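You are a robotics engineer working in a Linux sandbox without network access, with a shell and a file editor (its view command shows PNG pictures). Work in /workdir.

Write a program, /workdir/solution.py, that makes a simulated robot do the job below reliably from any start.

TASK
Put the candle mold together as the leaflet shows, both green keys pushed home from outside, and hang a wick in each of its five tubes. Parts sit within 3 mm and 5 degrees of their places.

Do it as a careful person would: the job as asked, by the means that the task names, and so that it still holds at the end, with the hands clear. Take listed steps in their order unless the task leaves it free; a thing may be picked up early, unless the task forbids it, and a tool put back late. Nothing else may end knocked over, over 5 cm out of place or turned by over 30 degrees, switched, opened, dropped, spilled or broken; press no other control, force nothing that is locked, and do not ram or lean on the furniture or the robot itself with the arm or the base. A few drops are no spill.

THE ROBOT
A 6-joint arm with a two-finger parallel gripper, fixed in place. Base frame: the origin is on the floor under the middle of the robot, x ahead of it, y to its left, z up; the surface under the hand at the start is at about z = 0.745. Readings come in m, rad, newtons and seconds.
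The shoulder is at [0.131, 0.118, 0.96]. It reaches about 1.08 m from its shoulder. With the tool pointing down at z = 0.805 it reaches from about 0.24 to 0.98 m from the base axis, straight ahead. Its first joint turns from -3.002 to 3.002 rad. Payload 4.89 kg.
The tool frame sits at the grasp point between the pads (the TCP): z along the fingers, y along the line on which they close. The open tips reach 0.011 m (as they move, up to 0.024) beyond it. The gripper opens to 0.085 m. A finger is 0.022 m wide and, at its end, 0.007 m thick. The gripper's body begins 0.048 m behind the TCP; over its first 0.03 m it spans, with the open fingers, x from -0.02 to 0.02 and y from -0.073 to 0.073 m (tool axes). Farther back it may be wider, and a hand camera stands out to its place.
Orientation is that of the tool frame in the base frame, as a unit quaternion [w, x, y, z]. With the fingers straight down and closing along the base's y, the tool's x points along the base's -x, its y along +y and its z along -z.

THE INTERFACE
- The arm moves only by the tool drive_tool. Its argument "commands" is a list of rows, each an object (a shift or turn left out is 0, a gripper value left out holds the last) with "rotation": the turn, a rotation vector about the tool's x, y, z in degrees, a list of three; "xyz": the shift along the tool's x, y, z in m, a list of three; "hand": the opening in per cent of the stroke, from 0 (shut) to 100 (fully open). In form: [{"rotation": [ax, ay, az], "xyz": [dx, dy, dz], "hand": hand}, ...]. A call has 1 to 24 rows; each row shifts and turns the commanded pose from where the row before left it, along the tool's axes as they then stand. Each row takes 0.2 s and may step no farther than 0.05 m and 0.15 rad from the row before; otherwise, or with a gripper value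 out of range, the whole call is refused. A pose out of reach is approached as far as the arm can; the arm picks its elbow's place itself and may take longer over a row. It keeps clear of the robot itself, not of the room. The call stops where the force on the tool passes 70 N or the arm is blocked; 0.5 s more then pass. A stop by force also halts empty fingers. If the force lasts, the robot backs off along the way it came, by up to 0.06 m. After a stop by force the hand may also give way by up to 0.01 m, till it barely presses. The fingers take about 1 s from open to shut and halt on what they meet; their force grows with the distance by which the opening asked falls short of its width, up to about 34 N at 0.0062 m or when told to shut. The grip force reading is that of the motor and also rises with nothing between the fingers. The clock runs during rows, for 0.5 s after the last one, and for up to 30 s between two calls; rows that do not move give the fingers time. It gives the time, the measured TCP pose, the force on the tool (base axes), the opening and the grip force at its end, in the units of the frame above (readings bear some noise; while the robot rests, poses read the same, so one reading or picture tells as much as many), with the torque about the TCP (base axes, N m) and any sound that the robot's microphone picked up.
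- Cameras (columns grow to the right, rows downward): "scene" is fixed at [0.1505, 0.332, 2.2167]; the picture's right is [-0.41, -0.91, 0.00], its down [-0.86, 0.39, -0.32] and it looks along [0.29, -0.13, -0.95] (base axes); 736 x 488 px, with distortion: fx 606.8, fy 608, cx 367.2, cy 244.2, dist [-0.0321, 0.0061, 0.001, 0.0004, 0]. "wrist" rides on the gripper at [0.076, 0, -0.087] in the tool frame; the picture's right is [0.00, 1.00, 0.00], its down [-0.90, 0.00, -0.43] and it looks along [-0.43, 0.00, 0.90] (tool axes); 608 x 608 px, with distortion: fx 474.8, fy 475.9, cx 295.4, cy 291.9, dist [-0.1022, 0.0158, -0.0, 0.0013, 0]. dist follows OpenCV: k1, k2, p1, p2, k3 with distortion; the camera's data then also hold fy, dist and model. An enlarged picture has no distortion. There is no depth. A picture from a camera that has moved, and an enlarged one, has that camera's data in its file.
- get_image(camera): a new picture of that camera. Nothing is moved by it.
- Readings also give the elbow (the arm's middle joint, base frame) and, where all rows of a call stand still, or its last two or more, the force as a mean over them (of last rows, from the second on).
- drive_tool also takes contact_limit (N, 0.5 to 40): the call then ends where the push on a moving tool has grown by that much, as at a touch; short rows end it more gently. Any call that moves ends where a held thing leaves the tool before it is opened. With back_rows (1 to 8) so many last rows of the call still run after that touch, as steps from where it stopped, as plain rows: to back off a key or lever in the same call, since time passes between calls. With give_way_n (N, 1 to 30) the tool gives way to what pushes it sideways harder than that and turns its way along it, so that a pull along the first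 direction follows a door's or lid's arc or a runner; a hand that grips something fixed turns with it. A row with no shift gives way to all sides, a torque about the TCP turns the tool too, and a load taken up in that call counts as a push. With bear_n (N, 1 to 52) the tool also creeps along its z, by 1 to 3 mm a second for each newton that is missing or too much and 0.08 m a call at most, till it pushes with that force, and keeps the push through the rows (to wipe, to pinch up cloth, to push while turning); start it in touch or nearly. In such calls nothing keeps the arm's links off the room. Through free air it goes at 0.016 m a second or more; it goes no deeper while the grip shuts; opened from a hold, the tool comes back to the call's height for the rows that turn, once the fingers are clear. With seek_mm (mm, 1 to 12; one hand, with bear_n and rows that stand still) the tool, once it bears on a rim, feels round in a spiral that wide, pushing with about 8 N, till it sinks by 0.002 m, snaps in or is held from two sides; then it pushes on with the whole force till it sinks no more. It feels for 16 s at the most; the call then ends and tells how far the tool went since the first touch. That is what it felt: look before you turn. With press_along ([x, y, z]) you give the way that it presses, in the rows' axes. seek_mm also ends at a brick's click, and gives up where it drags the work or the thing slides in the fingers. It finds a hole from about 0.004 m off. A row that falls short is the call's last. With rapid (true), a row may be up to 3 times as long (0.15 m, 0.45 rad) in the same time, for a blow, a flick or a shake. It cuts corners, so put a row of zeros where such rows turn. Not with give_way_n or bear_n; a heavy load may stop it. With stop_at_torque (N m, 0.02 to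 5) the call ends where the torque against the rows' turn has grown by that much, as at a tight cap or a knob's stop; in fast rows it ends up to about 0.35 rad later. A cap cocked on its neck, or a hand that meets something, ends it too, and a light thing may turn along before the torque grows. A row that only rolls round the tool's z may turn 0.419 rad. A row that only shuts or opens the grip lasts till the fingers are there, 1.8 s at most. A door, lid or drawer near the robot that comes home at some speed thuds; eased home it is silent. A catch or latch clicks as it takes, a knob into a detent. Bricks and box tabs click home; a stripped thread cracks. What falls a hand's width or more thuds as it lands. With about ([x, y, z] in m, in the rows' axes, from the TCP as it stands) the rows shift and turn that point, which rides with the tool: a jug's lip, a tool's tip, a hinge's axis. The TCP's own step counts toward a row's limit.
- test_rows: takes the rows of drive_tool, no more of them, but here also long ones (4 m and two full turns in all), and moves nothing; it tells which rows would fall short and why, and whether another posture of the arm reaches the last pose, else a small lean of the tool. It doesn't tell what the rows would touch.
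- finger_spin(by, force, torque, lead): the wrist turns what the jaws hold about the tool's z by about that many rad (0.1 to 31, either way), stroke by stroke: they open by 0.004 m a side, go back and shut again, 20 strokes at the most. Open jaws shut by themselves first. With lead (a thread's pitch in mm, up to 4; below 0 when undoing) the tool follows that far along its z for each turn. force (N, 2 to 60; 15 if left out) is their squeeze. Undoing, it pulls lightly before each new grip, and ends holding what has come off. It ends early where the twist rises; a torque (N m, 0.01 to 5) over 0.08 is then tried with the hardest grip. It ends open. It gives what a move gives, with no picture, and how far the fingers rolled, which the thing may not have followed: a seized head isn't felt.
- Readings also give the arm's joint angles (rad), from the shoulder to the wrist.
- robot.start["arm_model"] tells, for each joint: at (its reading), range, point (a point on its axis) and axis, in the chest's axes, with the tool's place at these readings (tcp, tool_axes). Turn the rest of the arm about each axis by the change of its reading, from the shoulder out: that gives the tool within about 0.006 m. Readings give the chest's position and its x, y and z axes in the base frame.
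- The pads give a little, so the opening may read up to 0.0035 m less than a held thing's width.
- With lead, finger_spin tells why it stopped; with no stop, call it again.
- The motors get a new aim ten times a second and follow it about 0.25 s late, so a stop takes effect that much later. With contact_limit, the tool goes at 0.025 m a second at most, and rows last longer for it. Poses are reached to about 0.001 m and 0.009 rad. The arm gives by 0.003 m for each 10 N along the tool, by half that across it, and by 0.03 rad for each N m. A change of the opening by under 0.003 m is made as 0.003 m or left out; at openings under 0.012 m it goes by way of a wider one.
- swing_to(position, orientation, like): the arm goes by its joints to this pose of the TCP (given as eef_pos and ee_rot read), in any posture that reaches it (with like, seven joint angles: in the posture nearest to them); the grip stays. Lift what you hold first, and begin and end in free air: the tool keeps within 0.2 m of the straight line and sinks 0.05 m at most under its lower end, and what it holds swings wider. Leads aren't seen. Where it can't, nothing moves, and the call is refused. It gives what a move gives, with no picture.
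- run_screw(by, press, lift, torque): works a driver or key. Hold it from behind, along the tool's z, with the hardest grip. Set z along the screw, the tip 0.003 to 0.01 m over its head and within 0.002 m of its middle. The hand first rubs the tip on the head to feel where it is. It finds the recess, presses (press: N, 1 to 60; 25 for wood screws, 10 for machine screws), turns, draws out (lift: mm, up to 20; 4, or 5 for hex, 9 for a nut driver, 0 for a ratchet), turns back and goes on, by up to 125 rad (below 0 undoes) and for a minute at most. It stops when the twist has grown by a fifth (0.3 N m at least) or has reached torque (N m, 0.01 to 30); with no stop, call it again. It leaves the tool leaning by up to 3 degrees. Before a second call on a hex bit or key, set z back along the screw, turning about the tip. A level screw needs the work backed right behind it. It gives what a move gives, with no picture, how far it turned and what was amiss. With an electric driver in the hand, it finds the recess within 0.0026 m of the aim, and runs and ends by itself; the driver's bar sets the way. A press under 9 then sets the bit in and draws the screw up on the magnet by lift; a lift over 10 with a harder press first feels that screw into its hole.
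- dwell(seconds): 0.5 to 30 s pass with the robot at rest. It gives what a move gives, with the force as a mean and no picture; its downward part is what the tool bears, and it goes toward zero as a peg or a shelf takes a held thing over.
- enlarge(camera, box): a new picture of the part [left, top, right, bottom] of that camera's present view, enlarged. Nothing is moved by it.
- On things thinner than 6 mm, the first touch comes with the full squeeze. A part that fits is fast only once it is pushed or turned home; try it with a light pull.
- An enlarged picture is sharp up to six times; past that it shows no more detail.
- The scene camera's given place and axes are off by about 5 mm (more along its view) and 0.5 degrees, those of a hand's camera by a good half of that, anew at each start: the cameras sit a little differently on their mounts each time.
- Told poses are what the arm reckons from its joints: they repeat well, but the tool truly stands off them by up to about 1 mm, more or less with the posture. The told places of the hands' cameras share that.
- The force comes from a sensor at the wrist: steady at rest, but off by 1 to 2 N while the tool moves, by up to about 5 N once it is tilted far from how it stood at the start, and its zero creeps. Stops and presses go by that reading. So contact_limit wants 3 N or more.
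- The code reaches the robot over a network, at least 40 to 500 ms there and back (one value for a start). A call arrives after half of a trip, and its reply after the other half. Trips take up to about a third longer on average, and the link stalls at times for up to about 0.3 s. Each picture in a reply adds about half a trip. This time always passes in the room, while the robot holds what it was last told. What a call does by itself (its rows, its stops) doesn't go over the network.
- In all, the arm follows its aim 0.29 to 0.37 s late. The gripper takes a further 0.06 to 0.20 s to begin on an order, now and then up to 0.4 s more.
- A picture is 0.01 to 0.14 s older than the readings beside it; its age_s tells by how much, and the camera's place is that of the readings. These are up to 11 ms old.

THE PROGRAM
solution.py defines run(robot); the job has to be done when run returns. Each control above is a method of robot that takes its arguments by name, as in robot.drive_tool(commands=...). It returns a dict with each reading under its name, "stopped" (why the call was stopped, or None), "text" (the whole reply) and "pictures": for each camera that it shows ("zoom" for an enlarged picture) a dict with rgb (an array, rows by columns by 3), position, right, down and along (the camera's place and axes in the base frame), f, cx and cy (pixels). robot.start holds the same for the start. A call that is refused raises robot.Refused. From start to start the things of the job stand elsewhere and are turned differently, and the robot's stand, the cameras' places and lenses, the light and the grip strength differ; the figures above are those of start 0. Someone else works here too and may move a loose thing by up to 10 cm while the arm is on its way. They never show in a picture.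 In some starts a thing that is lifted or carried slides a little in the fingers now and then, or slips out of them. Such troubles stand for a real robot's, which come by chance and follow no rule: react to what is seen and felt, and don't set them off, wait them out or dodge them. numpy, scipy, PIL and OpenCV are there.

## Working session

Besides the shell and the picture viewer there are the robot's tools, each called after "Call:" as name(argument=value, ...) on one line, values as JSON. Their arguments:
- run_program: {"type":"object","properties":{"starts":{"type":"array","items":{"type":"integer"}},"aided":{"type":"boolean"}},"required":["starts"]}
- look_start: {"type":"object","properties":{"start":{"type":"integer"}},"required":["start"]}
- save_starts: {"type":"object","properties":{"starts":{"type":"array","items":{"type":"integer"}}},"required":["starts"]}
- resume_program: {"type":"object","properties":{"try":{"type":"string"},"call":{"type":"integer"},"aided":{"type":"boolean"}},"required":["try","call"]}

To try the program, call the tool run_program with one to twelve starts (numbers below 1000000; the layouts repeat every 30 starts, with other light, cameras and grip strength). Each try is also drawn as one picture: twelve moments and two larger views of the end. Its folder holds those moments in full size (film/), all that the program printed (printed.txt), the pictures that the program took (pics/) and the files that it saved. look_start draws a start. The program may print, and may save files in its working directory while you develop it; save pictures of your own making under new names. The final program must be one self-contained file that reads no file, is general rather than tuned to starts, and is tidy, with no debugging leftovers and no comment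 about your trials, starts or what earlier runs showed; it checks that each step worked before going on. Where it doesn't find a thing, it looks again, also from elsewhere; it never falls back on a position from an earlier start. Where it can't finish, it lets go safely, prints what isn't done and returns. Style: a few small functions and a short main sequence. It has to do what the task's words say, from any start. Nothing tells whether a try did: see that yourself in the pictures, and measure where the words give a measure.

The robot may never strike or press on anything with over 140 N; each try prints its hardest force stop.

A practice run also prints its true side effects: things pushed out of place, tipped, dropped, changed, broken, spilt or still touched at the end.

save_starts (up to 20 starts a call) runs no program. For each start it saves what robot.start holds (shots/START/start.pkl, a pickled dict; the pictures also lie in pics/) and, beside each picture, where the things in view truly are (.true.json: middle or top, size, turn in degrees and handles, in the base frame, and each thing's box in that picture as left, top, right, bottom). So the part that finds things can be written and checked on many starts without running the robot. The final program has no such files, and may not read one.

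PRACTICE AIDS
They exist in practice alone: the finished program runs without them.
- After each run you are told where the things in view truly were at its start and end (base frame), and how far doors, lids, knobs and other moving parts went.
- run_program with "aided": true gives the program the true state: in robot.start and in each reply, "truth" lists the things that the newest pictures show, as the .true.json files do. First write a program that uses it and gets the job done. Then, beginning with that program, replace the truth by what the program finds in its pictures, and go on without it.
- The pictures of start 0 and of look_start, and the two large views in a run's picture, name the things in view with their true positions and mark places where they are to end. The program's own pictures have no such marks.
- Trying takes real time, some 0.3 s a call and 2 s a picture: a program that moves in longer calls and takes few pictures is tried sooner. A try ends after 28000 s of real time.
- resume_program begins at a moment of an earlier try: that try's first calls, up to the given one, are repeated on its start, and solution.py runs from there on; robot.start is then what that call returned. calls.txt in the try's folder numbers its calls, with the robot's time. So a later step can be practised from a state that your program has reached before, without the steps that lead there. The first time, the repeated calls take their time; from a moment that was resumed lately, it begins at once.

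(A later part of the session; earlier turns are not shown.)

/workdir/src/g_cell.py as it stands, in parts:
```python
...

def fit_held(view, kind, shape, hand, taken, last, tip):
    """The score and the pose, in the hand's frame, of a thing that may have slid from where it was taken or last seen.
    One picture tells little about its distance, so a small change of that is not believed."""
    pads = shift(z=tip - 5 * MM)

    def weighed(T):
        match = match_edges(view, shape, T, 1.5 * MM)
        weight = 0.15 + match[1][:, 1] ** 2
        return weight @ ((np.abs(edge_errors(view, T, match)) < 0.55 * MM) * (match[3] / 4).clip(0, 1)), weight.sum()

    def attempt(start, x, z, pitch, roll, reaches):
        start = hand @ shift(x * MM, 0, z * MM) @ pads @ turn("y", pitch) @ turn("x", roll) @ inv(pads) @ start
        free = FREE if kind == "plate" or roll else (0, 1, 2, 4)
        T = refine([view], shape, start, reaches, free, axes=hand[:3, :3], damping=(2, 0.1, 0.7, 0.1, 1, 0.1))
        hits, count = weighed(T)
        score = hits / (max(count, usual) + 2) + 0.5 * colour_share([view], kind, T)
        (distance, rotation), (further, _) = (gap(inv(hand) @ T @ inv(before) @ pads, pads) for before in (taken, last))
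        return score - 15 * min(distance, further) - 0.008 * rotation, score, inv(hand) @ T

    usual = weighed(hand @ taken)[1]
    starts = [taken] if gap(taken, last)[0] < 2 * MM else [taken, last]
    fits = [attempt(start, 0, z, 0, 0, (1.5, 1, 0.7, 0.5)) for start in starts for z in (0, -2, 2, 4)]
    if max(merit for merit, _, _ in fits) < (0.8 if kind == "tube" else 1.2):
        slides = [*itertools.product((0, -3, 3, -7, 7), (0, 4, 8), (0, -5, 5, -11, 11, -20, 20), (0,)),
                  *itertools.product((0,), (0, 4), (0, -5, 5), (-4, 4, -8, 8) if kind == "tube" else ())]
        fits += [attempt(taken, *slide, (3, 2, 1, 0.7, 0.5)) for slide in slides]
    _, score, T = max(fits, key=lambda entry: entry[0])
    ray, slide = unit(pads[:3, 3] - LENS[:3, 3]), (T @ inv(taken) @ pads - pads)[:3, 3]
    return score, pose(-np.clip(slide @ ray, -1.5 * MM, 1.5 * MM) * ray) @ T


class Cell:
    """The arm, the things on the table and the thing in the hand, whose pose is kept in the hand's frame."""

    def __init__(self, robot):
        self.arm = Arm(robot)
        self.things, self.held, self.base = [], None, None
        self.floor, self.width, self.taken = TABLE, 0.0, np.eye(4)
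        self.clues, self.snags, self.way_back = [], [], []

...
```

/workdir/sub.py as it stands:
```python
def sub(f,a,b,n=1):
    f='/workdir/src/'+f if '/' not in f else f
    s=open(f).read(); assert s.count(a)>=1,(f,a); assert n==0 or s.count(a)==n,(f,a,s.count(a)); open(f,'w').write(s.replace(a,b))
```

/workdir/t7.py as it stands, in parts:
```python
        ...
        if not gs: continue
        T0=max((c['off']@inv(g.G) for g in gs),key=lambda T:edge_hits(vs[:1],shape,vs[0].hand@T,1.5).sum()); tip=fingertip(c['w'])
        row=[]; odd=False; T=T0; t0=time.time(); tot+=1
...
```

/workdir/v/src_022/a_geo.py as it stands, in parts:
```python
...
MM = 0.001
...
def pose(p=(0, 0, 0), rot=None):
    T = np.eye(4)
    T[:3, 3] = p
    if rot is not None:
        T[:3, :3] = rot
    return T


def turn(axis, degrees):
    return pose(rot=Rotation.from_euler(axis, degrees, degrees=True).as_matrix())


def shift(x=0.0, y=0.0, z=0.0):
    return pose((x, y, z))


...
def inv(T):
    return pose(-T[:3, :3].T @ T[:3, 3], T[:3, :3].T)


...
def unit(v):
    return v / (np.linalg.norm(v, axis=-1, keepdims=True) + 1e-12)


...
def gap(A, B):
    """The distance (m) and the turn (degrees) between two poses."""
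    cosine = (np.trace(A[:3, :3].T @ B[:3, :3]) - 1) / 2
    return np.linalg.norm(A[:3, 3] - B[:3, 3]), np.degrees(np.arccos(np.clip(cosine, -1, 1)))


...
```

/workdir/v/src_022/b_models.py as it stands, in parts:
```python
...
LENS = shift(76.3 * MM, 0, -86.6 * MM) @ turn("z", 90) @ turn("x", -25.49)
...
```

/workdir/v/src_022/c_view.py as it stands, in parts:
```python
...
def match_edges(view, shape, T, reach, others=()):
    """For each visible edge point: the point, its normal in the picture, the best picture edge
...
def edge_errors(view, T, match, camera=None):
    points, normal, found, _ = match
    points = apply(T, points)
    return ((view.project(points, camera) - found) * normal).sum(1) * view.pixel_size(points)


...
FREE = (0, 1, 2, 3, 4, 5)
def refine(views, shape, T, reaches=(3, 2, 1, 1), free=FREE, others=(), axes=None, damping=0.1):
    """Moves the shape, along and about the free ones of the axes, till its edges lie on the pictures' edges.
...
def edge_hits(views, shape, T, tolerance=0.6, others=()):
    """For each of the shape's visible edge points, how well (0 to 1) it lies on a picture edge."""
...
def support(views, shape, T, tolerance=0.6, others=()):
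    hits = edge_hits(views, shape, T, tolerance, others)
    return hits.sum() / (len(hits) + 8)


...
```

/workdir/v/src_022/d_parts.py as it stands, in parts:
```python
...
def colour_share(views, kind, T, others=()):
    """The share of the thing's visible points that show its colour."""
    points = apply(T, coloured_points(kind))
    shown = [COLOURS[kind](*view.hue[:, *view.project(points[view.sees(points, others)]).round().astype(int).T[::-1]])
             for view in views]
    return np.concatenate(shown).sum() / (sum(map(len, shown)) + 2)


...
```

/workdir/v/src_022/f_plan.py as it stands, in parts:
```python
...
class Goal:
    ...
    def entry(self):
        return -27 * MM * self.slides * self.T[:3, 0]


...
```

```bash
cd /workdir; export OMP_NUM_THREADS=1 OPENBLAS_NUM_THREADS=1; (N=3 timeout 560 python3 t7.py wick,key,post,cup,plate '022*' '021_start3[0-2]' > v/o1.txt &  N=3 timeout 560 python3 t7.py wick,key,post,cup,plate '021_start3[3-9]' '021_start4*' > v/o2.txt; wait); cat v/o1.txt v/o2.txt
```

```text
022_start42 329 key s60 1.16 -0.8 -1.0 r-0 p3 (1.18 -0.8 -1.1 p3) [] 1s
022_start42 368 key s105 0.99 -4.1  0.9 r0 p1 (1.03 -4.3  1.5 p-2) | 0.98 -4.4  1.6 r0 p-2 (1.00 -0.2 -0.2 p1) | 0.99 -3.5  0.3 r0 p-1 (0.99  0.0 -0.2 p1) ['-2.2'] 3s
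022_start43 208 post s60 0.66 -0.5  0.6 r0 p-1 (1.23 -0.8 -0.5 p0) | 0.59 -5.4 12.9 r0 p-13 (1.14 -0.8 -0.6 p0) | 0.61 -8.2  0.4 r0 p-3 (1.20 -0.8 -0.5 p0) ['-0.0'] 3s
022_start44 615 key s0 0.61 -5.7  1.2 r0 p2 (1.34  0.0 -0.1 p-0) [] 1s
022_start44 1078 wick s105 0.89 -1.5  8.1 r-0 p2 (0.96  3.2  1.2 p-0) | 0.94  0.1  7.4 r0 p1 (1.07  2.0 -4.0 p-4) | 0.80  0.8  6.0 r-0 p1 (1.06 -0.1  0.3 p0) ['2.4'] 3s
022_start45 152 cup s15 0.99 -1.0 -0.7 r0 p-1 (1.30  0.1  0.1 p0) | 1.22 -8.7  0.3 r0 p-30 (1.34  0.1  0.1 p0) | 1.19 -8.3 -0.2 r0 p-29 (1.29  0.2  0.1 p0) ['-0.2'] 2s
022_start45 304 key s0 0.47 -0.7 -1.4 r0 p-1 (1.28  0.2  0.2 p0) [] 1s
022_start46 241 key s0 1.26 -0.3 -0.2 r-0 p-0 (1.25 -0.3 -0.2 p-0) | 1.39  1.9 -1.9 r-0 p1 (1.37  1.8 -1.9 p1) | 1.29 -0.3 -0.4 r0 p-0 (1.29 -0.4 -0.3 p-0) ['-1.6'] 1s
022_start46 260 key s0 0.78 -1.5  3.5 r-0 p-16 (1.29 -0.2  0.1 p2) [] 1s
022_start46 280 key s45 0.70 -0.1 -0.7 r0 p3 (1.38 -0.1 -0.1 p2) | 0.81  0.3  0.8 r0 p-4 (1.28 -0.3 -0.2 p1) | 0.69  0.3 -0.6 r-0 p5 (1.29 -0.1 -0.1 p2) ['0.4'] 3s
022_start47 126 cup s15 1.21  0.3 -0.1 r-0 p3 (1.18  0.3 -0.1 p4) | 1.24  0.1 -0.2 r-0 p3 (1.27 -0.1 -0.0 p-0) | 1.28 -0.0 -0.2 r-0 p2 (1.34 -0.0 -0.0 p-0) ['0.3'] 1s
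021_start30 344 key s0 1.20  0.0 -0.0 r-0 p-0 (1.26  0.0 -0.0 p-0) | 1.33  0.2  0.1 r-0 p-0 (1.37  0.2  0.1 p-0) | 1.37  0.3 -0.8 r-0 p-3 (1.37  0.0 -0.1 p-0) ['-2.6'] 1s
021_start31 179 post s90 1.23  0.3  0.8 r0 p-1 (1.35  0.3  0.8 p-1) | 1.21  0.7  1.9 r-0 p-3 (1.31  0.3  0.7 p-1) | 1.24  0.3  0.7 r-0 p-1 (1.35  0.4  0.6 p-1) ['-0.3'] 1s
021_start31 328 key s0 0.46 -2.9 -1.9 r-0 p-0 (1.43 -0.1 -0.1 p0) | 0.79 -2.4 -5.3 r-0 p16 (1.38  0.1  0.1 p0) | 0.69 -1.0 -4.1 r-0 p3 (1.38 -0.1 -0.0 p0) ['-2.4'] 3s
021_start32 245 key s0 0.51 -0.9 -1.5 r0 p-0 (1.33 -0.0  0.1 p0) | 0.76 -1.0 -4.6 r0 p5 (1.34 -0.0  0.0 p0) | 0.63 -2.1 -3.1 r0 p4 (1.37 -0.0 -0.0 p0) ['-2.7'] 3s
021_start33 259 key s0 0.42 -0.8 -1.2 r-0 p0 (1.28 -0.0  0.0 p0) | 0.71  0.2 -5.8 r-0 p7 (1.12  0.0  0.0 p0) | 0.53 -0.7 -4.8 r-0 p7 (1.14 -0.0 -0.0 p-0) ['-2.9'] 3s
021_start33 458 wick s0 1.30 -0.2  0.2 r0 p-1 (1.32 -0.1  0.2 p-0) | 1.34  1.7  2.6 r-0 p0 (1.33  1.7  2.6 p0) | 1.31  1.5  1.4 r0 p-1 (1.24 -1.0 -0.1 p-1) ['2.5'] 0s
021_start34 140 cup s45 1.37  0.1  0.1 r-0 p0 (1.36  0.1  0.0 p0) | 1.28  0.0  0.0 r-0 p3 (1.27  0.0  0.0 p3) | 1.28  0.0  0.0 r0 p0 (1.28  0.0 -0.1 p-0) ['0.2'] 0s
021_start34 531 wick s0 1.35  0.9  2.4 r-0 p-0 (1.36  0.9  2.4 p-0) | 1.35  1.5  1.6 r-0 p-0 (1.34  0.0 -0.0 p0) | 1.33  1.4  1.3 r-0 p-1 (1.33 -0.1 -0.0 p-0) ['3.2'] 0s
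021_start35 114 cup s15 1.26 -1.5  2.8 r-0 p-1 (1.26 -1.5  2.8 p-1) | 1.22 -0.9  2.0 r0 p-0 (1.23  0.1 -0.1 p1) | 1.27 -0.6  1.6 r0 p-0 (1.29  0.1 -0.0 p0) ['1.7'] 1s
021_start35 279 key s0 0.58 -3.0 -1.9 r-0 p-1 (1.43 -0.2 -0.1 p0) | 0.72 -0.7 -5.0 r-0 p5 (1.17  0.4 -0.3 p1) | 0.55 -1.1 -4.7 r-0 p6 (1.11 -0.2 -0.1 p0) ['-2.2'] 3s
021_start36 67 cup s15 1.25 -0.7  1.4 r-0 p-0 (1.27 -1.1  2.0 p-0) | 1.19 -0.1  0.6 r-0 p0 (1.22  0.5 -0.5 p5) | 1.34 -0.2  0.6 r-0 p0 (1.34 -0.4  0.8 p-4) ['4.8'] 2s
021_start37 448 wick s0 1.31  0.1 -0.2 r-0 p-0 (1.30  0.7 -1.1 p-1) | 1.31  1.5  3.3 r-0 p-1 (1.30  1.5  3.3 p-1) | 1.35  1.9  1.9 r-0 p-1 (1.35 -0.5 -0.1 p-0) ['1.9'] 0s
021_start38 127 cup s0 1.22  0.4  0.0 r-0 p3 (1.23  0.4  0.0 p3) | 1.27  0.0  0.6 r-0 p4 (1.26  0.0  0.6 p4) | 1.27  0.3  0.5 r-0 p0 (1.23  0.1  0.0 p0) ['1.2'] 2s
021_start38 321 key s0 0.58 -2.5 -2.0 r0 p1 (1.10  0.1 -0.3 p-1) | 0.76 -0.2 -4.8 r-0 p5 (1.08  0.0 -0.3 p-1) | 0.67 -1.1 -4.2 r0 p7 (1.04 -0.1 -0.5 p-1) ['-2.4'] 3s
021_start39 229 key s0 1.27  0.2  0.1 r0 p-0 (1.30  0.1  0.1 p-0) | 1.23  1.3  2.4 r-0 p-1 (1.29  1.3  2.4 p-1) | 1.20  1.9  1.5 r0 p-3 (1.25 -0.0  0.0 p-0) ['1.5'] 2s
021_start39 503 wick s0 1.28 -0.4 -0.0 r0 p-0 (1.30 -0.4 -0.0 p-0) | 1.06 -0.5  0.1 r0 p-1 (1.04  4.7 -0.1 p6) | 1.14  5.5 -0.0 r-0 p7 (1.08  0.2  0.2 p-0) ['84.2', '0.6'] 2s
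021_start40 485 wick s0 1.19  1.1  2.7 r0 p-1 (1.22  1.1  2.7 p-1) | 1.22  1.8  1.7 r0 p-1 (1.26 -0.1 -0.0 p-0) | 1.25  1.4  1.6 r0 p-1 (1.25 -0.2 -0.1 p-0) ['3.1'] 1s
021_start41 239 post s60 1.32  0.2  1.1 r-0 p-3 (1.37  0.2  1.1 p-3) | 1.26  1.1  2.9 r0 p-6 (1.26  0.9  1.7 p-3) | 1.33  1.2  2.8 r0 p-6 (1.33  0.0  0.0 p0) ['12.1', '9.0', '10.9'] 1s
021_start41 476 key s0 0.53 -0.9 -0.5 r0 p-0 (1.41  0.2  0.2 p0) | 0.65 -5.1  1.1 r-0 p0 (1.42  0.3  0.2 p0) | 0.73 -2.5 -1.5 r0 p-1 (1.43  0.3  0.2 p0) ['6.9', '-2.8'] 3s
```

```bash
cd /workdir; export OMP_NUM_THREADS=1 OPENBLAS_NUM_THREADS=1; cat > t.py <<'E'
from sub import sub
s=open('src/g_cell.py').read()
a=s.index('def fit_held'); b=s.index('class Cell:')
new='''def fit_held(view, kind, shape, hand, taken, last, tip):
    """The score and the pose, in the hand's frame, of a thing that may have slid from where it was taken or last seen.
    One picture tells little about its distance, so a small change of that is not believed."""
    pads = shift(z=tip - 5 * MM)
    ray = unit(pads[:3, 3] - LENS[:3, 3])

    def weighed(T):
        match = match_edges(view, shape, T, 1.5 * MM)
        weight = 0.15 + match[1][:, 1] ** 2
        return weight @ ((np.abs(edge_errors(view, T, match)) < 0.55 * MM) * (match[3] / 4).clip(0, 1)), weight.sum()

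    def attempt(before, x, z, pitch, roll, reaches):
        start = hand @ shift(x * MM, 0, z * MM) @ pads @ turn("y", pitch) @ turn("x", roll) @ inv(pads) @ before
        free = FREE if kind == "plate" or roll else (0, 1, 2, 4)
        T = refine([view], shape, start, reaches, free, axes=hand[:3, :3], damping=(2, 0.1, 0.7, 0.1, 1, 0.1))
        hits, count = weighed(T)
        score = hits / (max(count, usual) + 2) + 0.5 * colour_share([view], kind, T)
        T = inv(hand) @ T
        slide = (T @ inv(before) @ pads - pads)[:3, 3]
        merit = score - 15 * np.linalg.norm(slide) - 0.013 * gap(T, taken)[1]
        return merit, score, pose(-np.clip(slide @ ray, -1.5 * MM, 1.5 * MM) * ray) @ T

    usual = weighed(hand @ taken)[1]
    starts = [taken] if gap(taken, last)[0] < 2 * MM else [taken, last]
    fits = [attempt(start, 0, z, 0, 0, (1.5, 1, 0.7, 0.5)) for start in starts for z in (0, -2, 2, 4)]
    if max(merit for merit, _, _ in fits) < (0.8 if kind == "tube" else 1.2):
        slides = [*itertools.product((0, -3, 3, -7, 7), (0, 4, 8), (0, -5, 5, -11, 11, -20, 20), (0,)),
                  *itertools.product((0,), (0, 4), (0, -5, 5), (-4, 4, -8, 8) if kind == "tube" else ())]
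        fits += [attempt(taken, *slide, (3, 2, 1, 0.7, 0.5)) for slide in slides]
    return max(fits, key=lambda entry: entry[0])[1:]


'''
open('src/g_cell.py','w').write(s[:a]+new+s[b:])
s=open('t7.py').read()
s=s.replace("key=lambda T:edge_hits(vs[:1],shape,vs[0].hand@T,1.5).sum())","key=lambda T:support(vs[:1],shape,refine(vs[:1],shape,vs[0].hand@T,(1.5,1,.7)),.6)+.5*colour_share(vs[:1],kind,vs[0].hand@T))")
open('t7.py','w').write(s)
E
python3 t.py; (N=3 timeout 560 python3 t7.py tube,wick,key,post,cup,plate '022*' '021_start3[0-2]' > v/o1.txt &  N=3 timeout 560 python3 t7.py tube,wick,key,post,cup,plate '021_start3[3-9]' '021_start4*' > v/o2.txt; wait); cat v/o1.txt v/o2.txt
```

```text
022_start42 329 key s60 1.16 -0.8 -1.0 r-0 p3 (1.18 -0.8 -1.1 p3) [] 1s
022_start42 368 key s105 0.99 -4.1  0.9 r0 p1 (1.03 -4.3  1.5 p-2) | 0.97 -4.3  0.7 r0 p1 (1.00 -0.2 -0.2 p1) | 0.96 -4.1  0.9 r0 p1 (0.99  0.0 -0.2 p1) ['-2.2'] 3s
022_start42 485 tube s0 0.82  6.8  0.5 r-7 p6 (0.71  6.1  0.6 p6) | 0.89  6.9  0.5 r-7 p6 (0.59 -0.7  0.0 p-1) | 0.86  7.0  0.5 r-7 p6 (0.74  6.2 -0.1 p6) ['95.1', '94.5', '96.3'] 4s
022_start44 1078 wick s105 0.99  3.2  1.1 r-0 p-0 (0.96  3.2  1.2 p-0) | 1.01  3.7  1.8 r-0 p0 (1.07  2.0 -4.0 p-4) | 1.00  3.2  1.3 r-0 p0 (1.06 -0.1  0.3 p0) ['2.4'] 3s
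022_start45 533 tube s90 1.01  0.2 -0.1 r-0 p-0 (0.98  0.1  0.4 p-0) | 0.80  0.7  1.7 r4 p1 (1.07  0.3  0.3 p-0) | 0.74  0.4  0.1 r-0 p-0 (1.03  0.3  0.3 p-0) ['-0.1'] 3s
022_start46 241 key s0 1.26 -0.3 -0.2 r-0 p-0 (1.25 -0.3 -0.2 p-0) | 1.39  1.9 -1.9 r-0 p1 (1.37  1.8 -1.9 p1) | 1.29 -0.3 -0.4 r0 p-0 (1.29 -0.4 -0.3 p-0) ['-1.6'] 1s
022_start46 471 tube s0 1.04 -6.2 -0.5 r-0 p-7 (0.86 -1.2 -0.8 p-2) | 0.84 -6.2 -0.5 r-0 p-7 (0.84 -4.5 -0.4 p-5) | 0.87 -6.1 -0.5 r-0 p-7 (0.87  0.0  0.0 p0) ['1.8'] 4s
022_start47 126 cup s15 1.21  0.3 -0.1 r-0 p3 (1.18  0.3 -0.1 p4) | 1.29 -0.0  0.1 r-0 p3 (1.27 -0.1 -0.0 p-0) | 1.28 -0.0 -0.2 r-0 p2 (1.34 -0.0 -0.0 p-0) ['0.3'] 2s
022_start47 509 tube s0 0.87  0.2 -0.0 r-0 p0 (0.86  0.3 -0.0 p0) | 0.84  0.8  2.4 r-0 p-0 (0.85  0.9  2.2 p-0) | 0.87  0.7  2.8 r0 p-0 (0.87  0.7  2.9 p-0) ['1.8'] 1s
022_start47 721 tube s45 1.03 -0.0  1.6 r0 p-0 (1.04 -0.1  1.6 p-0) | 0.84  0.2  1.1 r-0 p-1 (0.84  0.1  1.1 p-0) | 0.83  0.7  0.6 r0 p-0 (0.93  5.1  4.4 p6) ['88.2', '87.7', '87.9'] 2s
022_start47 803 tube s45 0.95 -5.0 -6.1 r0 p-10 (0.96  0.7  3.8 p2) | 0.84  0.8  0.6 r0 p-0 (0.92  0.5  0.4 p1) | 0.85  0.8  0.6 r0 p-0 (0.94  0.5  0.4 p1) ['0.2'] 1s
021_start30 462 tube s0 0.89  2.7  0.1 r-0 p3 (0.88  2.7  0.2 p3) | 0.99  2.6  0.2 r-0 p3 (0.99 -0.1  0.0 p-0) | 0.99  2.6  0.2 r-0 p3 (0.99 -0.1  0.0 p-0) ['1.6'] 1s
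021_start33 458 wick s0 1.32 -0.1  0.2 r-0 p-1 (1.32 -0.1  0.2 p-0) | 1.37  1.7  2.6 r0 p0 (1.33  1.7  2.6 p0) | 1.36  0.8  2.5 r0 p-1 (1.24 -1.0 -0.1 p-1) ['2.5'] 0s
021_start34 140 cup s45 1.37  0.1  0.1 r-0 p0 (1.36  0.1  0.0 p0) | 1.28  0.0  0.0 r-0 p3 (1.27  0.0  0.0 p3) | 1.28  0.0  0.0 r0 p0 (1.28  0.0 -0.1 p-0) ['0.2'] 0s
021_start34 531 wick s0 1.35  0.9  2.4 r-0 p-0 (1.36  0.9  2.4 p-0) | 1.35  0.9  2.4 r-0 p-0 (1.34  0.0 -0.0 p0) | 1.34  1.0  2.4 r-0 p-0 (1.33 -0.1 -0.0 p-0) ['3.2'] 0s
021_start35 114 cup s15 1.26 -1.5  2.8 r-0 p-1 (1.26 -1.5  2.8 p-1) | 1.22 -1.5  2.7 r0 p-0 (1.23  0.1 -0.1 p1) | 1.29 -1.5  2.8 r0 p-1 (1.29  0.1 -0.0 p0) ['1.7'] 1s
021_start36 67 cup s15 1.25 -0.7  1.4 r-0 p-0 (1.27 -1.1  2.0 p-0) | 1.19 -0.1  0.6 r-0 p0 (1.22  0.5 -0.5 p5) | 1.34 -0.2  0.6 r-0 p0 (1.34 -0.4  0.8 p-4) ['4.8'] 2s
021_start37 309 tube s0 0.89  0.2  0.5 r0 p-1 (0.89  0.2  0.5 p-0) | 0.84  1.9  1.6 r0 p-0 (0.84  1.9  1.6 p-0) | 0.87  1.9  1.6 r0 p-0 (0.87  1.6  2.1 p-0) ['1.9'] 1s
021_start37 448 wick s0 1.31  0.1 -0.2 r-0 p-0 (1.30  0.7 -1.1 p-1) | 1.31  1.5  3.3 r-0 p-1 (1.30  1.5  3.3 p-1) | 1.35  1.0  3.1 r-0 p-1 (1.35 -0.5 -0.1 p-0) ['1.9'] 0s
021_start38 127 cup s0 1.22  0.4  0.0 r-0 p3 (1.23  0.4  0.0 p3) | 1.27  0.0  0.6 r-0 p4 (1.26  0.0  0.6 p4) | 1.27  0.3  0.5 r-0 p0 (1.23  0.1  0.0 p0) ['1.2'] 2s
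021_start39 229 key s0 1.27  0.2  0.1 r0 p-0 (1.30  0.1  0.1 p-0) | 1.24  0.6  3.4 r-0 p-0 (1.29  1.3  2.4 p-1) | 1.20  0.6  3.4 r-0 p-1 (1.25 -0.0  0.0 p-0) ['1.5'] 2s
021_start39 503 wick s0 1.28 -0.4 -0.0 r0 p-0 (1.30 -0.4 -0.0 p-0) | 1.06 -0.5  0.1 r0 p-1 (1.04  4.7 -0.1 p6) | 1.10 -0.3 -0.2 r0 p-1 (1.08  0.2  0.2 p-0) ['84.2', '0.6'] 2s
021_start40 327 tube s0 1.22  0.1  0.2 r-0 p-0 (1.22  0.1  0.2 p-0) | 0.83  1.4  2.4 r-0 p0 (0.84  1.4  2.4 p0) | 0.87  1.4  2.6 r-0 p0 (0.87 -0.0  0.2 p0) ['2.0'] 1s
021_start40 485 wick s0 1.20  1.1  2.7 r0 p-1 (1.22  1.1  2.7 p-1) | 1.20  1.0  2.7 r0 p-1 (1.26 -0.1 -0.0 p-0) | 1.22  0.9  2.7 r0 p-1 (1.25 -0.2 -0.1 p-0) ['3.1'] 2s
021_start41 239 post s60 1.32  0.2  1.1 r-0 p-3 (1.37  0.2  1.1 p-3) | 1.26  1.1  2.9 r0 p-6 (1.26  0.9  1.7 p-3) | 1.33  1.2  2.8 r0 p-6 (1.33  0.0  0.0 p0) ['12.1', '9.0', '10.9'] 1s
```

```bash
cd /workdir; export OMP_NUM_THREADS=1 OPENBLAS_NUM_THREADS=1; cat > t.py <<'E'
from sub import sub
sub('g_cell.py','''        score = hits / (max(count, usual) + 2) + 0.5 * colour_share([view], kind, T)
''','''        score = hits / (max(count, usual) + 2) + (0.15 if kind == "tube" else 0.5) * colour_share([view], kind, T)
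''')
sub('g_cell.py','< (0.8 if kind == "tube" else 1.2)','< (0.77 if kind == "tube" else 1.2)')
E
python3 t.py; (ALL=1 N=3 timeout 560 python3 t7.py tube '022*' '018*' > v/o1.txt &  ALL=1 N=3 timeout 560 python3 t7.py tube '021*' '017*' > v/o2.txt; wait); cat v/o1.txt v/o2.txt | wc -l;  cat v/o1.txt v/o2.txt | grep -v " s0 " | cut -c1-200; cat v/o1.txt v/o2.txt | grep " s0 " | awk '{print $5}' | sort -n | head -8;  cat v/o1.txt v/o2.txt | grep " s0 " | grep -E "[rp]-?[2-9]" | cut -c1-200
```

```text
226
022_start42 628 tube s45 0.82 -0.1 -0.1 r0 p-0 (0.94  1.1  1.5 p2) | 0.90 -0.1 -0.0 r-0 p0 (0.96  0.1  0.1 p0) | 0.89 -0.1 -0.0 r-0 p0 (0.96  0.3  0.3 p0) ['0.2'] 0s
022_start43 423 tube s45 1.05  0.1  0.0 r0 p-0 (1.38  0.1  0.1 p-0) [] 0s
022_start44 147 tube s45 0.97  0.5  0.0 r0 p0 (1.35  0.5  0.1 p0) | 0.94  0.5  0.2 r-0 p0 (1.11  0.5  0.3 p0) | 0.93  0.4  0.1 r-0 p0 (1.11  0.4  0.2 p0) ['-0.9'] 0s
022_start44 166 tube s45 0.85 -0.9  0.2 r0 p-1 (1.18  0.0 -0.1 p0) | 0.97  0.0 -0.1 r0 p0 (1.26  0.1 -0.1 p0) | 0.83 -0.1 -0.1 r0 p-0 (1.05 -0.0 -0.0 p0) ['-0.1'] 0s
022_start44 186 tube s45 0.94  0.2  0.4 r-0 p-0 (1.05  0.2  0.4 p-0) | 1.00  0.2  0.6 r-0 p0 (1.33  0.1  0.7 p0) | 0.96  0.3  0.2 r0 p0 (1.30  0.3  0.2 p0) ['0.9'] 0s
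022_start44 475 tube s30 0.88  0.2 -0.1 r0 p0 (1.15  0.2 -0.1 p0) | 0.81 -1.4  0.8 r-0 p-2 (0.87 -0.9  0.6 p-1) | 0.90 -1.4  0.8 r-0 p-2 (0.85 -0.9  0.6 p-1) ['-0.1'] 1s
022_start44 718 tube s15 0.84 -0.0 -0.0 r0 p-0 (0.88 -0.0  0.0 p-0) | 0.83 -0.0  0.0 r-0 p-0 (0.83 -0.0  0.0 p-0) | 0.89 -0.3 -0.1 r0 p-0 (0.85 -0.0  0.0 p-0) ['0.5'] 0s
022_start44 737 tube s45 0.99  0.6  0.0 r0 p0 (1.33  0.5  0.0 p0) | 0.80  0.9 -0.1 r0 p1 (0.90  0.8 -0.1 p1) | 0.91  0.6  0.1 r3 p0 (0.89  0.6  0.3 p0) ['-0.1'] 1s
022_start44 815 tube s45 0.97  0.3 -0.2 r-0 p0 (1.14  0.3 -0.2 p0) | 0.91  0.4 -0.1 r0 p0 (1.07  0.4 -0.1 p0) | 0.90  0.4 -0.1 r-0 p0 (1.05  0.4 -0.1 p0) ['-0.1'] 0s
022_start45 533 tube s90 0.73  0.2 -0.1 r-0 p-0 (0.98  0.1  0.4 p-0) | 0.68  0.7  1.7 r4 p1 (1.07  0.3  0.3 p-0) | 0.59  0.4  0.1 r-0 p-0 (1.03  0.3  0.3 p-0) ['-0.1'] 4s
022_start45 552 tube s45 1.01  0.2  0.6 r-0 p1 (1.28  0.2  0.5 p0) | 0.88  0.3  0.3 r-0 p0 (0.96  0.2  0.2 p-0) | 0.85 -0.1  0.2 r0 p-0 (0.90 -0.1  0.2 p-0) ['-0.6'] 0s
022_start46 490 tube s90 1.04 -0.0 -0.1 r-0 p0 (1.30 -0.0 -0.1 p0) | 1.00  0.0 -0.0 r0 p0 (1.13  0.0 -0.0 p0) | 0.98  0.0 -0.0 r0 p0 (1.10 -0.0 -0.0 p0) ['0.0'] 0s
022_start46 509 tube s45 0.97  0.2 -0.1 r-0 p0 (1.22  0.3 -0.1 p0) | 0.90  0.2 -0.1 r-0 p0 (0.90  0.1 -0.1 p0) | 0.89 -0.0  0.0 r0 p-0 (0.87 -0.0 -0.0 p-0) ['0.1'] 0s
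022_start47 702 tube s90 0.96  0.2 -0.2 r0 p-0 (1.03  0.1 -0.2 p-0) | 1.03  0.2 -0.1 r0 p-0 (1.33  0.2 -0.1 p-0) | 0.93  0.2 -0.0 r0 p-0 (1.22  0.2 -0.1 p-0) ['-0.1'] 0s
022_start47 721 tube s45 0.86 -0.0  1.6 r0 p-0 (1.04 -0.1  1.6 p-0) | 0.84  0.2  1.1 r-0 p-1 (0.84  0.1  1.1 p-0) | 0.83  0.3  1.1 r0 p-0 (0.93  5.1  4.4 p6) ['88.2', '87.7', '87.9'] 0s
022_start47 803 tube s45 0.88  0.7  3.8 r0 p2 (0.96  0.7  3.8 p2) | 0.84  0.8  0.6 r0 p-0 (0.92  0.5  0.4 p1) | 0.85  0.8  0.6 r0 p-0 (0.94  0.5  0.4 p1) ['0.2'] 0s
018_start12 460 tube s45 0.84  0.9  1.9 r0 p2 (0.95  0.9  1.9 p2) | 0.88  0.0 -0.0 r0 p-0 (0.92  0.1  0.1 p0) | 0.89  0.0 -0.0 r-0 p-0 (0.94  0.1  0.1 p0) ['0.3'] 0s
018_start20 321 tube s15 1.01 -0.1  0.1 r-0 p-0 (1.22 -0.1  0.0 p-0) | 0.94 -0.3  0.1 r0 p-0 (0.92 -0.1  0.0 p-0) | 0.91 -0.2  0.1 r0 p-0 (0.91 -0.2  0.1 p-0) ['0.6'] 0s
018_start20 340 tube s15 1.01 -0.0 -0.0 r0 p0 (1.20  0.1 -0.1 p0) | 0.91  0.1 -0.0 r-0 p0 (0.91  0.0 -0.1 p0) | 0.92  0.1 -0.0 r-0 p0 (0.92  0.1 -0.1 p0) ['0.0'] 0s
018_start20 359 tube s15 0.95  0.3  0.2 r0 p0 (1.18  0.3  0.2 p0) | 0.88  0.4  0.2 r0 p0 (0.89  0.4  0.2 p0) | 0.90  0.4  0.2 r0 p0 (0.90  0.3  0.2 p0) ['0.2'] 0s
018_start20 378 tube s30 0.81 -0.8  0.0 r-0 p-1 (0.94 -0.7  0.0 p-0) | 0.81 -1.0 -0.2 r0 p-1 (0.80 -0.5 -0.1 p-0) | 0.87 -0.6 -0.1 r-0 p-0 (0.87 -0.5 -0.1 p-0) ['0.8'] 0s
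018_start25 388 tube s45 0.82 -0.3  1.4 r-0 p0 (0.92  3.0  4.1 p5) | 0.85  0.0  1.1 r0 p0 (0.95 -0.2  0.8 p0) | 0.83 -0.1  1.2 r-0 p0 (0.94 -0.2  0.7 p0) ['0.5'] 0s
018_start25 407 tube s45 0.89  0.6  0.4 r0 p-0 (0.91  0.5  0.4 p-0) | 0.88  0.2  0.8 r-0 p-0 (0.88  0.1  0.8 p-0) | 0.83  0.6  0.4 r0 p-0 (0.84  0.2  0.8 p-0) ['0.7'] 0s
018_start28 368 tube s45 0.86  0.3  0.2 r0 p-0 (0.86  0.4  0.2 p-0) | 0.85  0.3  0.1 r0 p-0 (0.93  1.1  2.5 p2) | 0.87  0.3  0.2 r-0 p-0 (0.95  0.3  0.3 p0) ['-0.3'] 0s
018_start5 308 tube s15 0.93 -0.2 -0.4 r-0 p0 (0.93 -0.2 -0.4 p0) | 0.91 -0.1 -0.4 r0 p0 (0.91 -0.1 -0.5 p0) | 0.90 -0.1 -0.4 r-0 p0 (0.91 -0.1 -0.5 p0) ['-0.3'] 0s
018_start5 327 tube s15 0.85 -0.3  0.0 r-0 p-0 (0.86 -0.3 -0.0 p-0) | 0.89 -0.3 -0.1 r-0 p-0 (0.89 -0.2 -0.0 p-0) | 0.90 -0.3  0.0 r-0 p-0 (0.91 -0.3  0.0 p-0) ['0.4'] 0s
018_start5 346 tube s15 0.86  0.0  0.1 r-0 p-0 (0.91 -0.0  0.0 p-0) | 0.87  0.7 -0.0 r0 p1 (0.88  0.6 -0.1 p1) | 0.85  0.0  0.1 r-0 p-0 (0.86 -0.0  0.1 p-0) ['-0.2'] 0s
021_start30 505 tube s75 1.01  0.4 -0.0 r4 p-1 (0.97  0.1 -0.1 p-0) | 0.96  0.3 -0.0 r3 p-1 (0.91  0.4  0.2 p-0) | 0.92  0.1 -0.3 r0 p-1 (0.90  0.0 -0.2 p-1) ['0.3'] 3s
021_start30 525 tube s45 1.00 -0.1 -0.2 r-0 p0 (1.23 -0.1 -0.2 p0) | 1.06 -0.4 -0.2 r-0 p-0 (1.37 -0.4 -0.2 p-0) | 1.04 -0.4 -0.2 r0 p-0 (1.33 -0.4 -0.2 p-0) ['0.4'] 0s
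021_start32 368 tube s30 0.92  0.7  0.2 r0 p0 (1.21  0.6  0.2 p0) | 0.89  0.6  0.3 r0 p0 (0.90  0.6  0.2 p0) | 0.85  0.5  0.3 r0 p0 (0.89  0.5  0.3 p0) ['1.2'] 0s
021_start33 339 tube s15 0.84  0.1  0.0 r-0 p0 (0.88  0.1  0.0 p0) | 0.90 -0.3  0.0 r0 p-0 (0.90 -0.4 -0.0 p-0) | 0.88  0.2 -0.0 r-0 p0 (0.88  0.2 -0.0 p0) ['1.6'] 0s
021_start35 338 tube s15 0.91 -0.3 -0.1 r-0 p-0 (1.18 -0.3 -0.1 p-0) | 0.82 -0.2 -0.1 r0 p0 (0.85 -0.2 -0.2 p0) | 0.86 -0.1 -0.1 r-0 p0 (0.87 -0.1 -0.1 p0) ['0.2'] 0s
021_start35 357 tube s15 0.88  0.3  0.2 r-0 p0 (0.90  0.3  0.2 p0) | 0.88  0.7  0.1 r0 p0 (0.90  0.7  0.1 p0) | 0.83  0.4  0.2 r-0 p0 (0.84  0.4  0.2 p0) ['-0.0'] 0s
021_start35 376 tube s15 0.88  0.0  0.1 r-0 p-0 (0.96 -0.0  0.0 p-0) | 0.86  0.6 -0.1 r-0 p1 (0.88  0.6 -0.1 p1) | 0.87  0.0  0.1 r-0 p-0 (0.89 -0.0  0.0 p-0) ['0.1'] 0s
017_start0 416 tube s75 0.86  0.4  1.0 r4 p1 (0.86  0.5  1.4 p1) | 0.99  0.4  1.0 r4 p1 (1.12 -0.1 -0.0 p0) | 0.84  0.4  1.0 r4 p1 (0.96  0.0  0.0 p0) ['0.2'] 2s
017_start0 435 tube s45 0.85  0.3  0.2 r0 p-0 (0.86  0.3  0.2 p-0) | 0.87  0.3  0.2 r-0 p-0 (0.87  0.3  0.2 p-0) | 0.84  0.3  0.2 r0 p-0 (0.84  0.3  0.2 p-0) ['-0.2'] 0s
017_start2 383 tube s60 0.98  0.1  0.1 r-0 p-0 (1.23  0.1  0.1 p-0) | 0.86  0.1  0.0 r-0 p-0 (0.88  0.1  0.0 p-0) | 0.87  0.1  0.0 r0 p-0 (0.87  0.1  0.0 p-0) ['0.7'] 0s
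017_start26 418 tube s45 0.91 -0.3 -0.3 r0 p-0 (0.93 -0.4 -0.3 p-0) | 0.93 -0.3 -0.3 r0 p-0 (0.95 -0.4 -0.3 p-0) | 0.92 -0.3 -0.2 r0 p0 (0.96 -0.3 -0.2 p0) ['-0.3'] 0s
017_start26 438 tube s90 0.96  0.1 -0.1 r-0 p0 (1.15  0.1 -0.0 p0) | 1.00  0.3  1.0 r0 p-1 (1.18  0.2  1.4 p-2) | 1.03  0.3  1.1 r-0 p-1 (1.27 -0.0  0.4 p-1) ['-1.5'] 0s
017_start26 458 tube s45 1.04 -0.1  0.1 r0 p-0 (1.36 -0.3  0.2 p-0) | 0.91 -0.0 -0.0 r-0 p0 (0.96  0.0 -0.0 p0) | 0.90 -0.2  0.0 r-0 p-0 (0.94 -0.3  0.1 p-0) ['-0.3'] 0s
017_start3 466 tube s15 0.91  0.1  0.4 r0 p-0 (0.97  0.1  0.4 p-0) | 0.88  0.2  0.4 r0 p-0 (0.90  0.2  0.4 p-0) | 0.88  0.2  0.4 r-0 p-0 (0.90  0.2  0.4 p-0) ['0.8'] 0s
0.78
0.79
0.79
0.79
0.79
0.79
0.79
0.79
022_start42 485 tube s0 0.82  6.8  0.5 r-7 p6 (0.71  6.1  0.6 p6) | 0.89  6.9  0.5 r-7 p6 (0.59 -0.7  0.0 p-1) | 0.86  7.0  0.5 r-7 p6 (0.74  6.2 -0.1 p6) ['95.1', '94.5', '96.3'] 4s
022_start46 471 tube s0 0.91 -6.2 -0.5 r-0 p-7 (0.86 -1.2 -0.8 p-2) | 0.84 -6.2 -0.5 r-0 p-7 (0.84 -4.5 -0.4 p-5) | 0.87 -6.1 -0.5 r-0 p-7 (0.87  0.0  0.0 p0) ['1.8'] 3s
018_start12 418 tube s0 0.79  0.3  0.2 r1 p0 (0.67 -1.7  0.7 p-2) | 0.71  0.4  0.2 r0 p0 (0.72  0.8  0.0 p1) | 0.86  0.4  0.2 r1 p0 (0.72  1.7  0.0 p2) ['0.1'] 4s
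021_start30 462 tube s0 0.87  2.7  0.1 r-0 p3 (0.88  2.7  0.2 p3) | 0.91  2.6  0.1 r-0 p3 (0.99 -0.1  0.0 p-0) | 0.91  2.7  0.1 r-0 p3 (0.99 -0.1  0.0 p-0) ['1.6'] 1s
021_start30 1016 tube s0 0.91  1.9  0.1 r-1 p2 (0.92  0.9  0.2 p1) | 0.87  1.8  0.1 r-1 p2 (0.89  1.9  0.1 p2) | 0.88  1.8  0.1 r-1 p2 (0.90 -0.1 -0.0 p-0) ['10.9', '10.4', '11.2'] 1s
017_start1 353 tube s0 0.86 -0.1 -0.0 r-1 p-0 (0.72 -0.5 -0.0 p-0) | 0.85 -0.0 -0.0 r-1 p-0 (0.68 -0.3 -0.0 p-0) | 0.87  0.0 -0.0 r-1 p0 (0.71 -2.2 -0.1 p-2) ['0.0'] 3s
017_start8 524 tube s0 0.83  1.7 -0.2 r-0 p2 (0.84  1.7 -0.2 p2) | 0.84  1.8 -0.1 r-0 p2 (0.86  0.0  0.0 p0) | 0.86  1.8 -0.1 r-0 p2 (0.89  0.1  0.0 p0) ['11.1', '11.8', '11.4'] 0s
```

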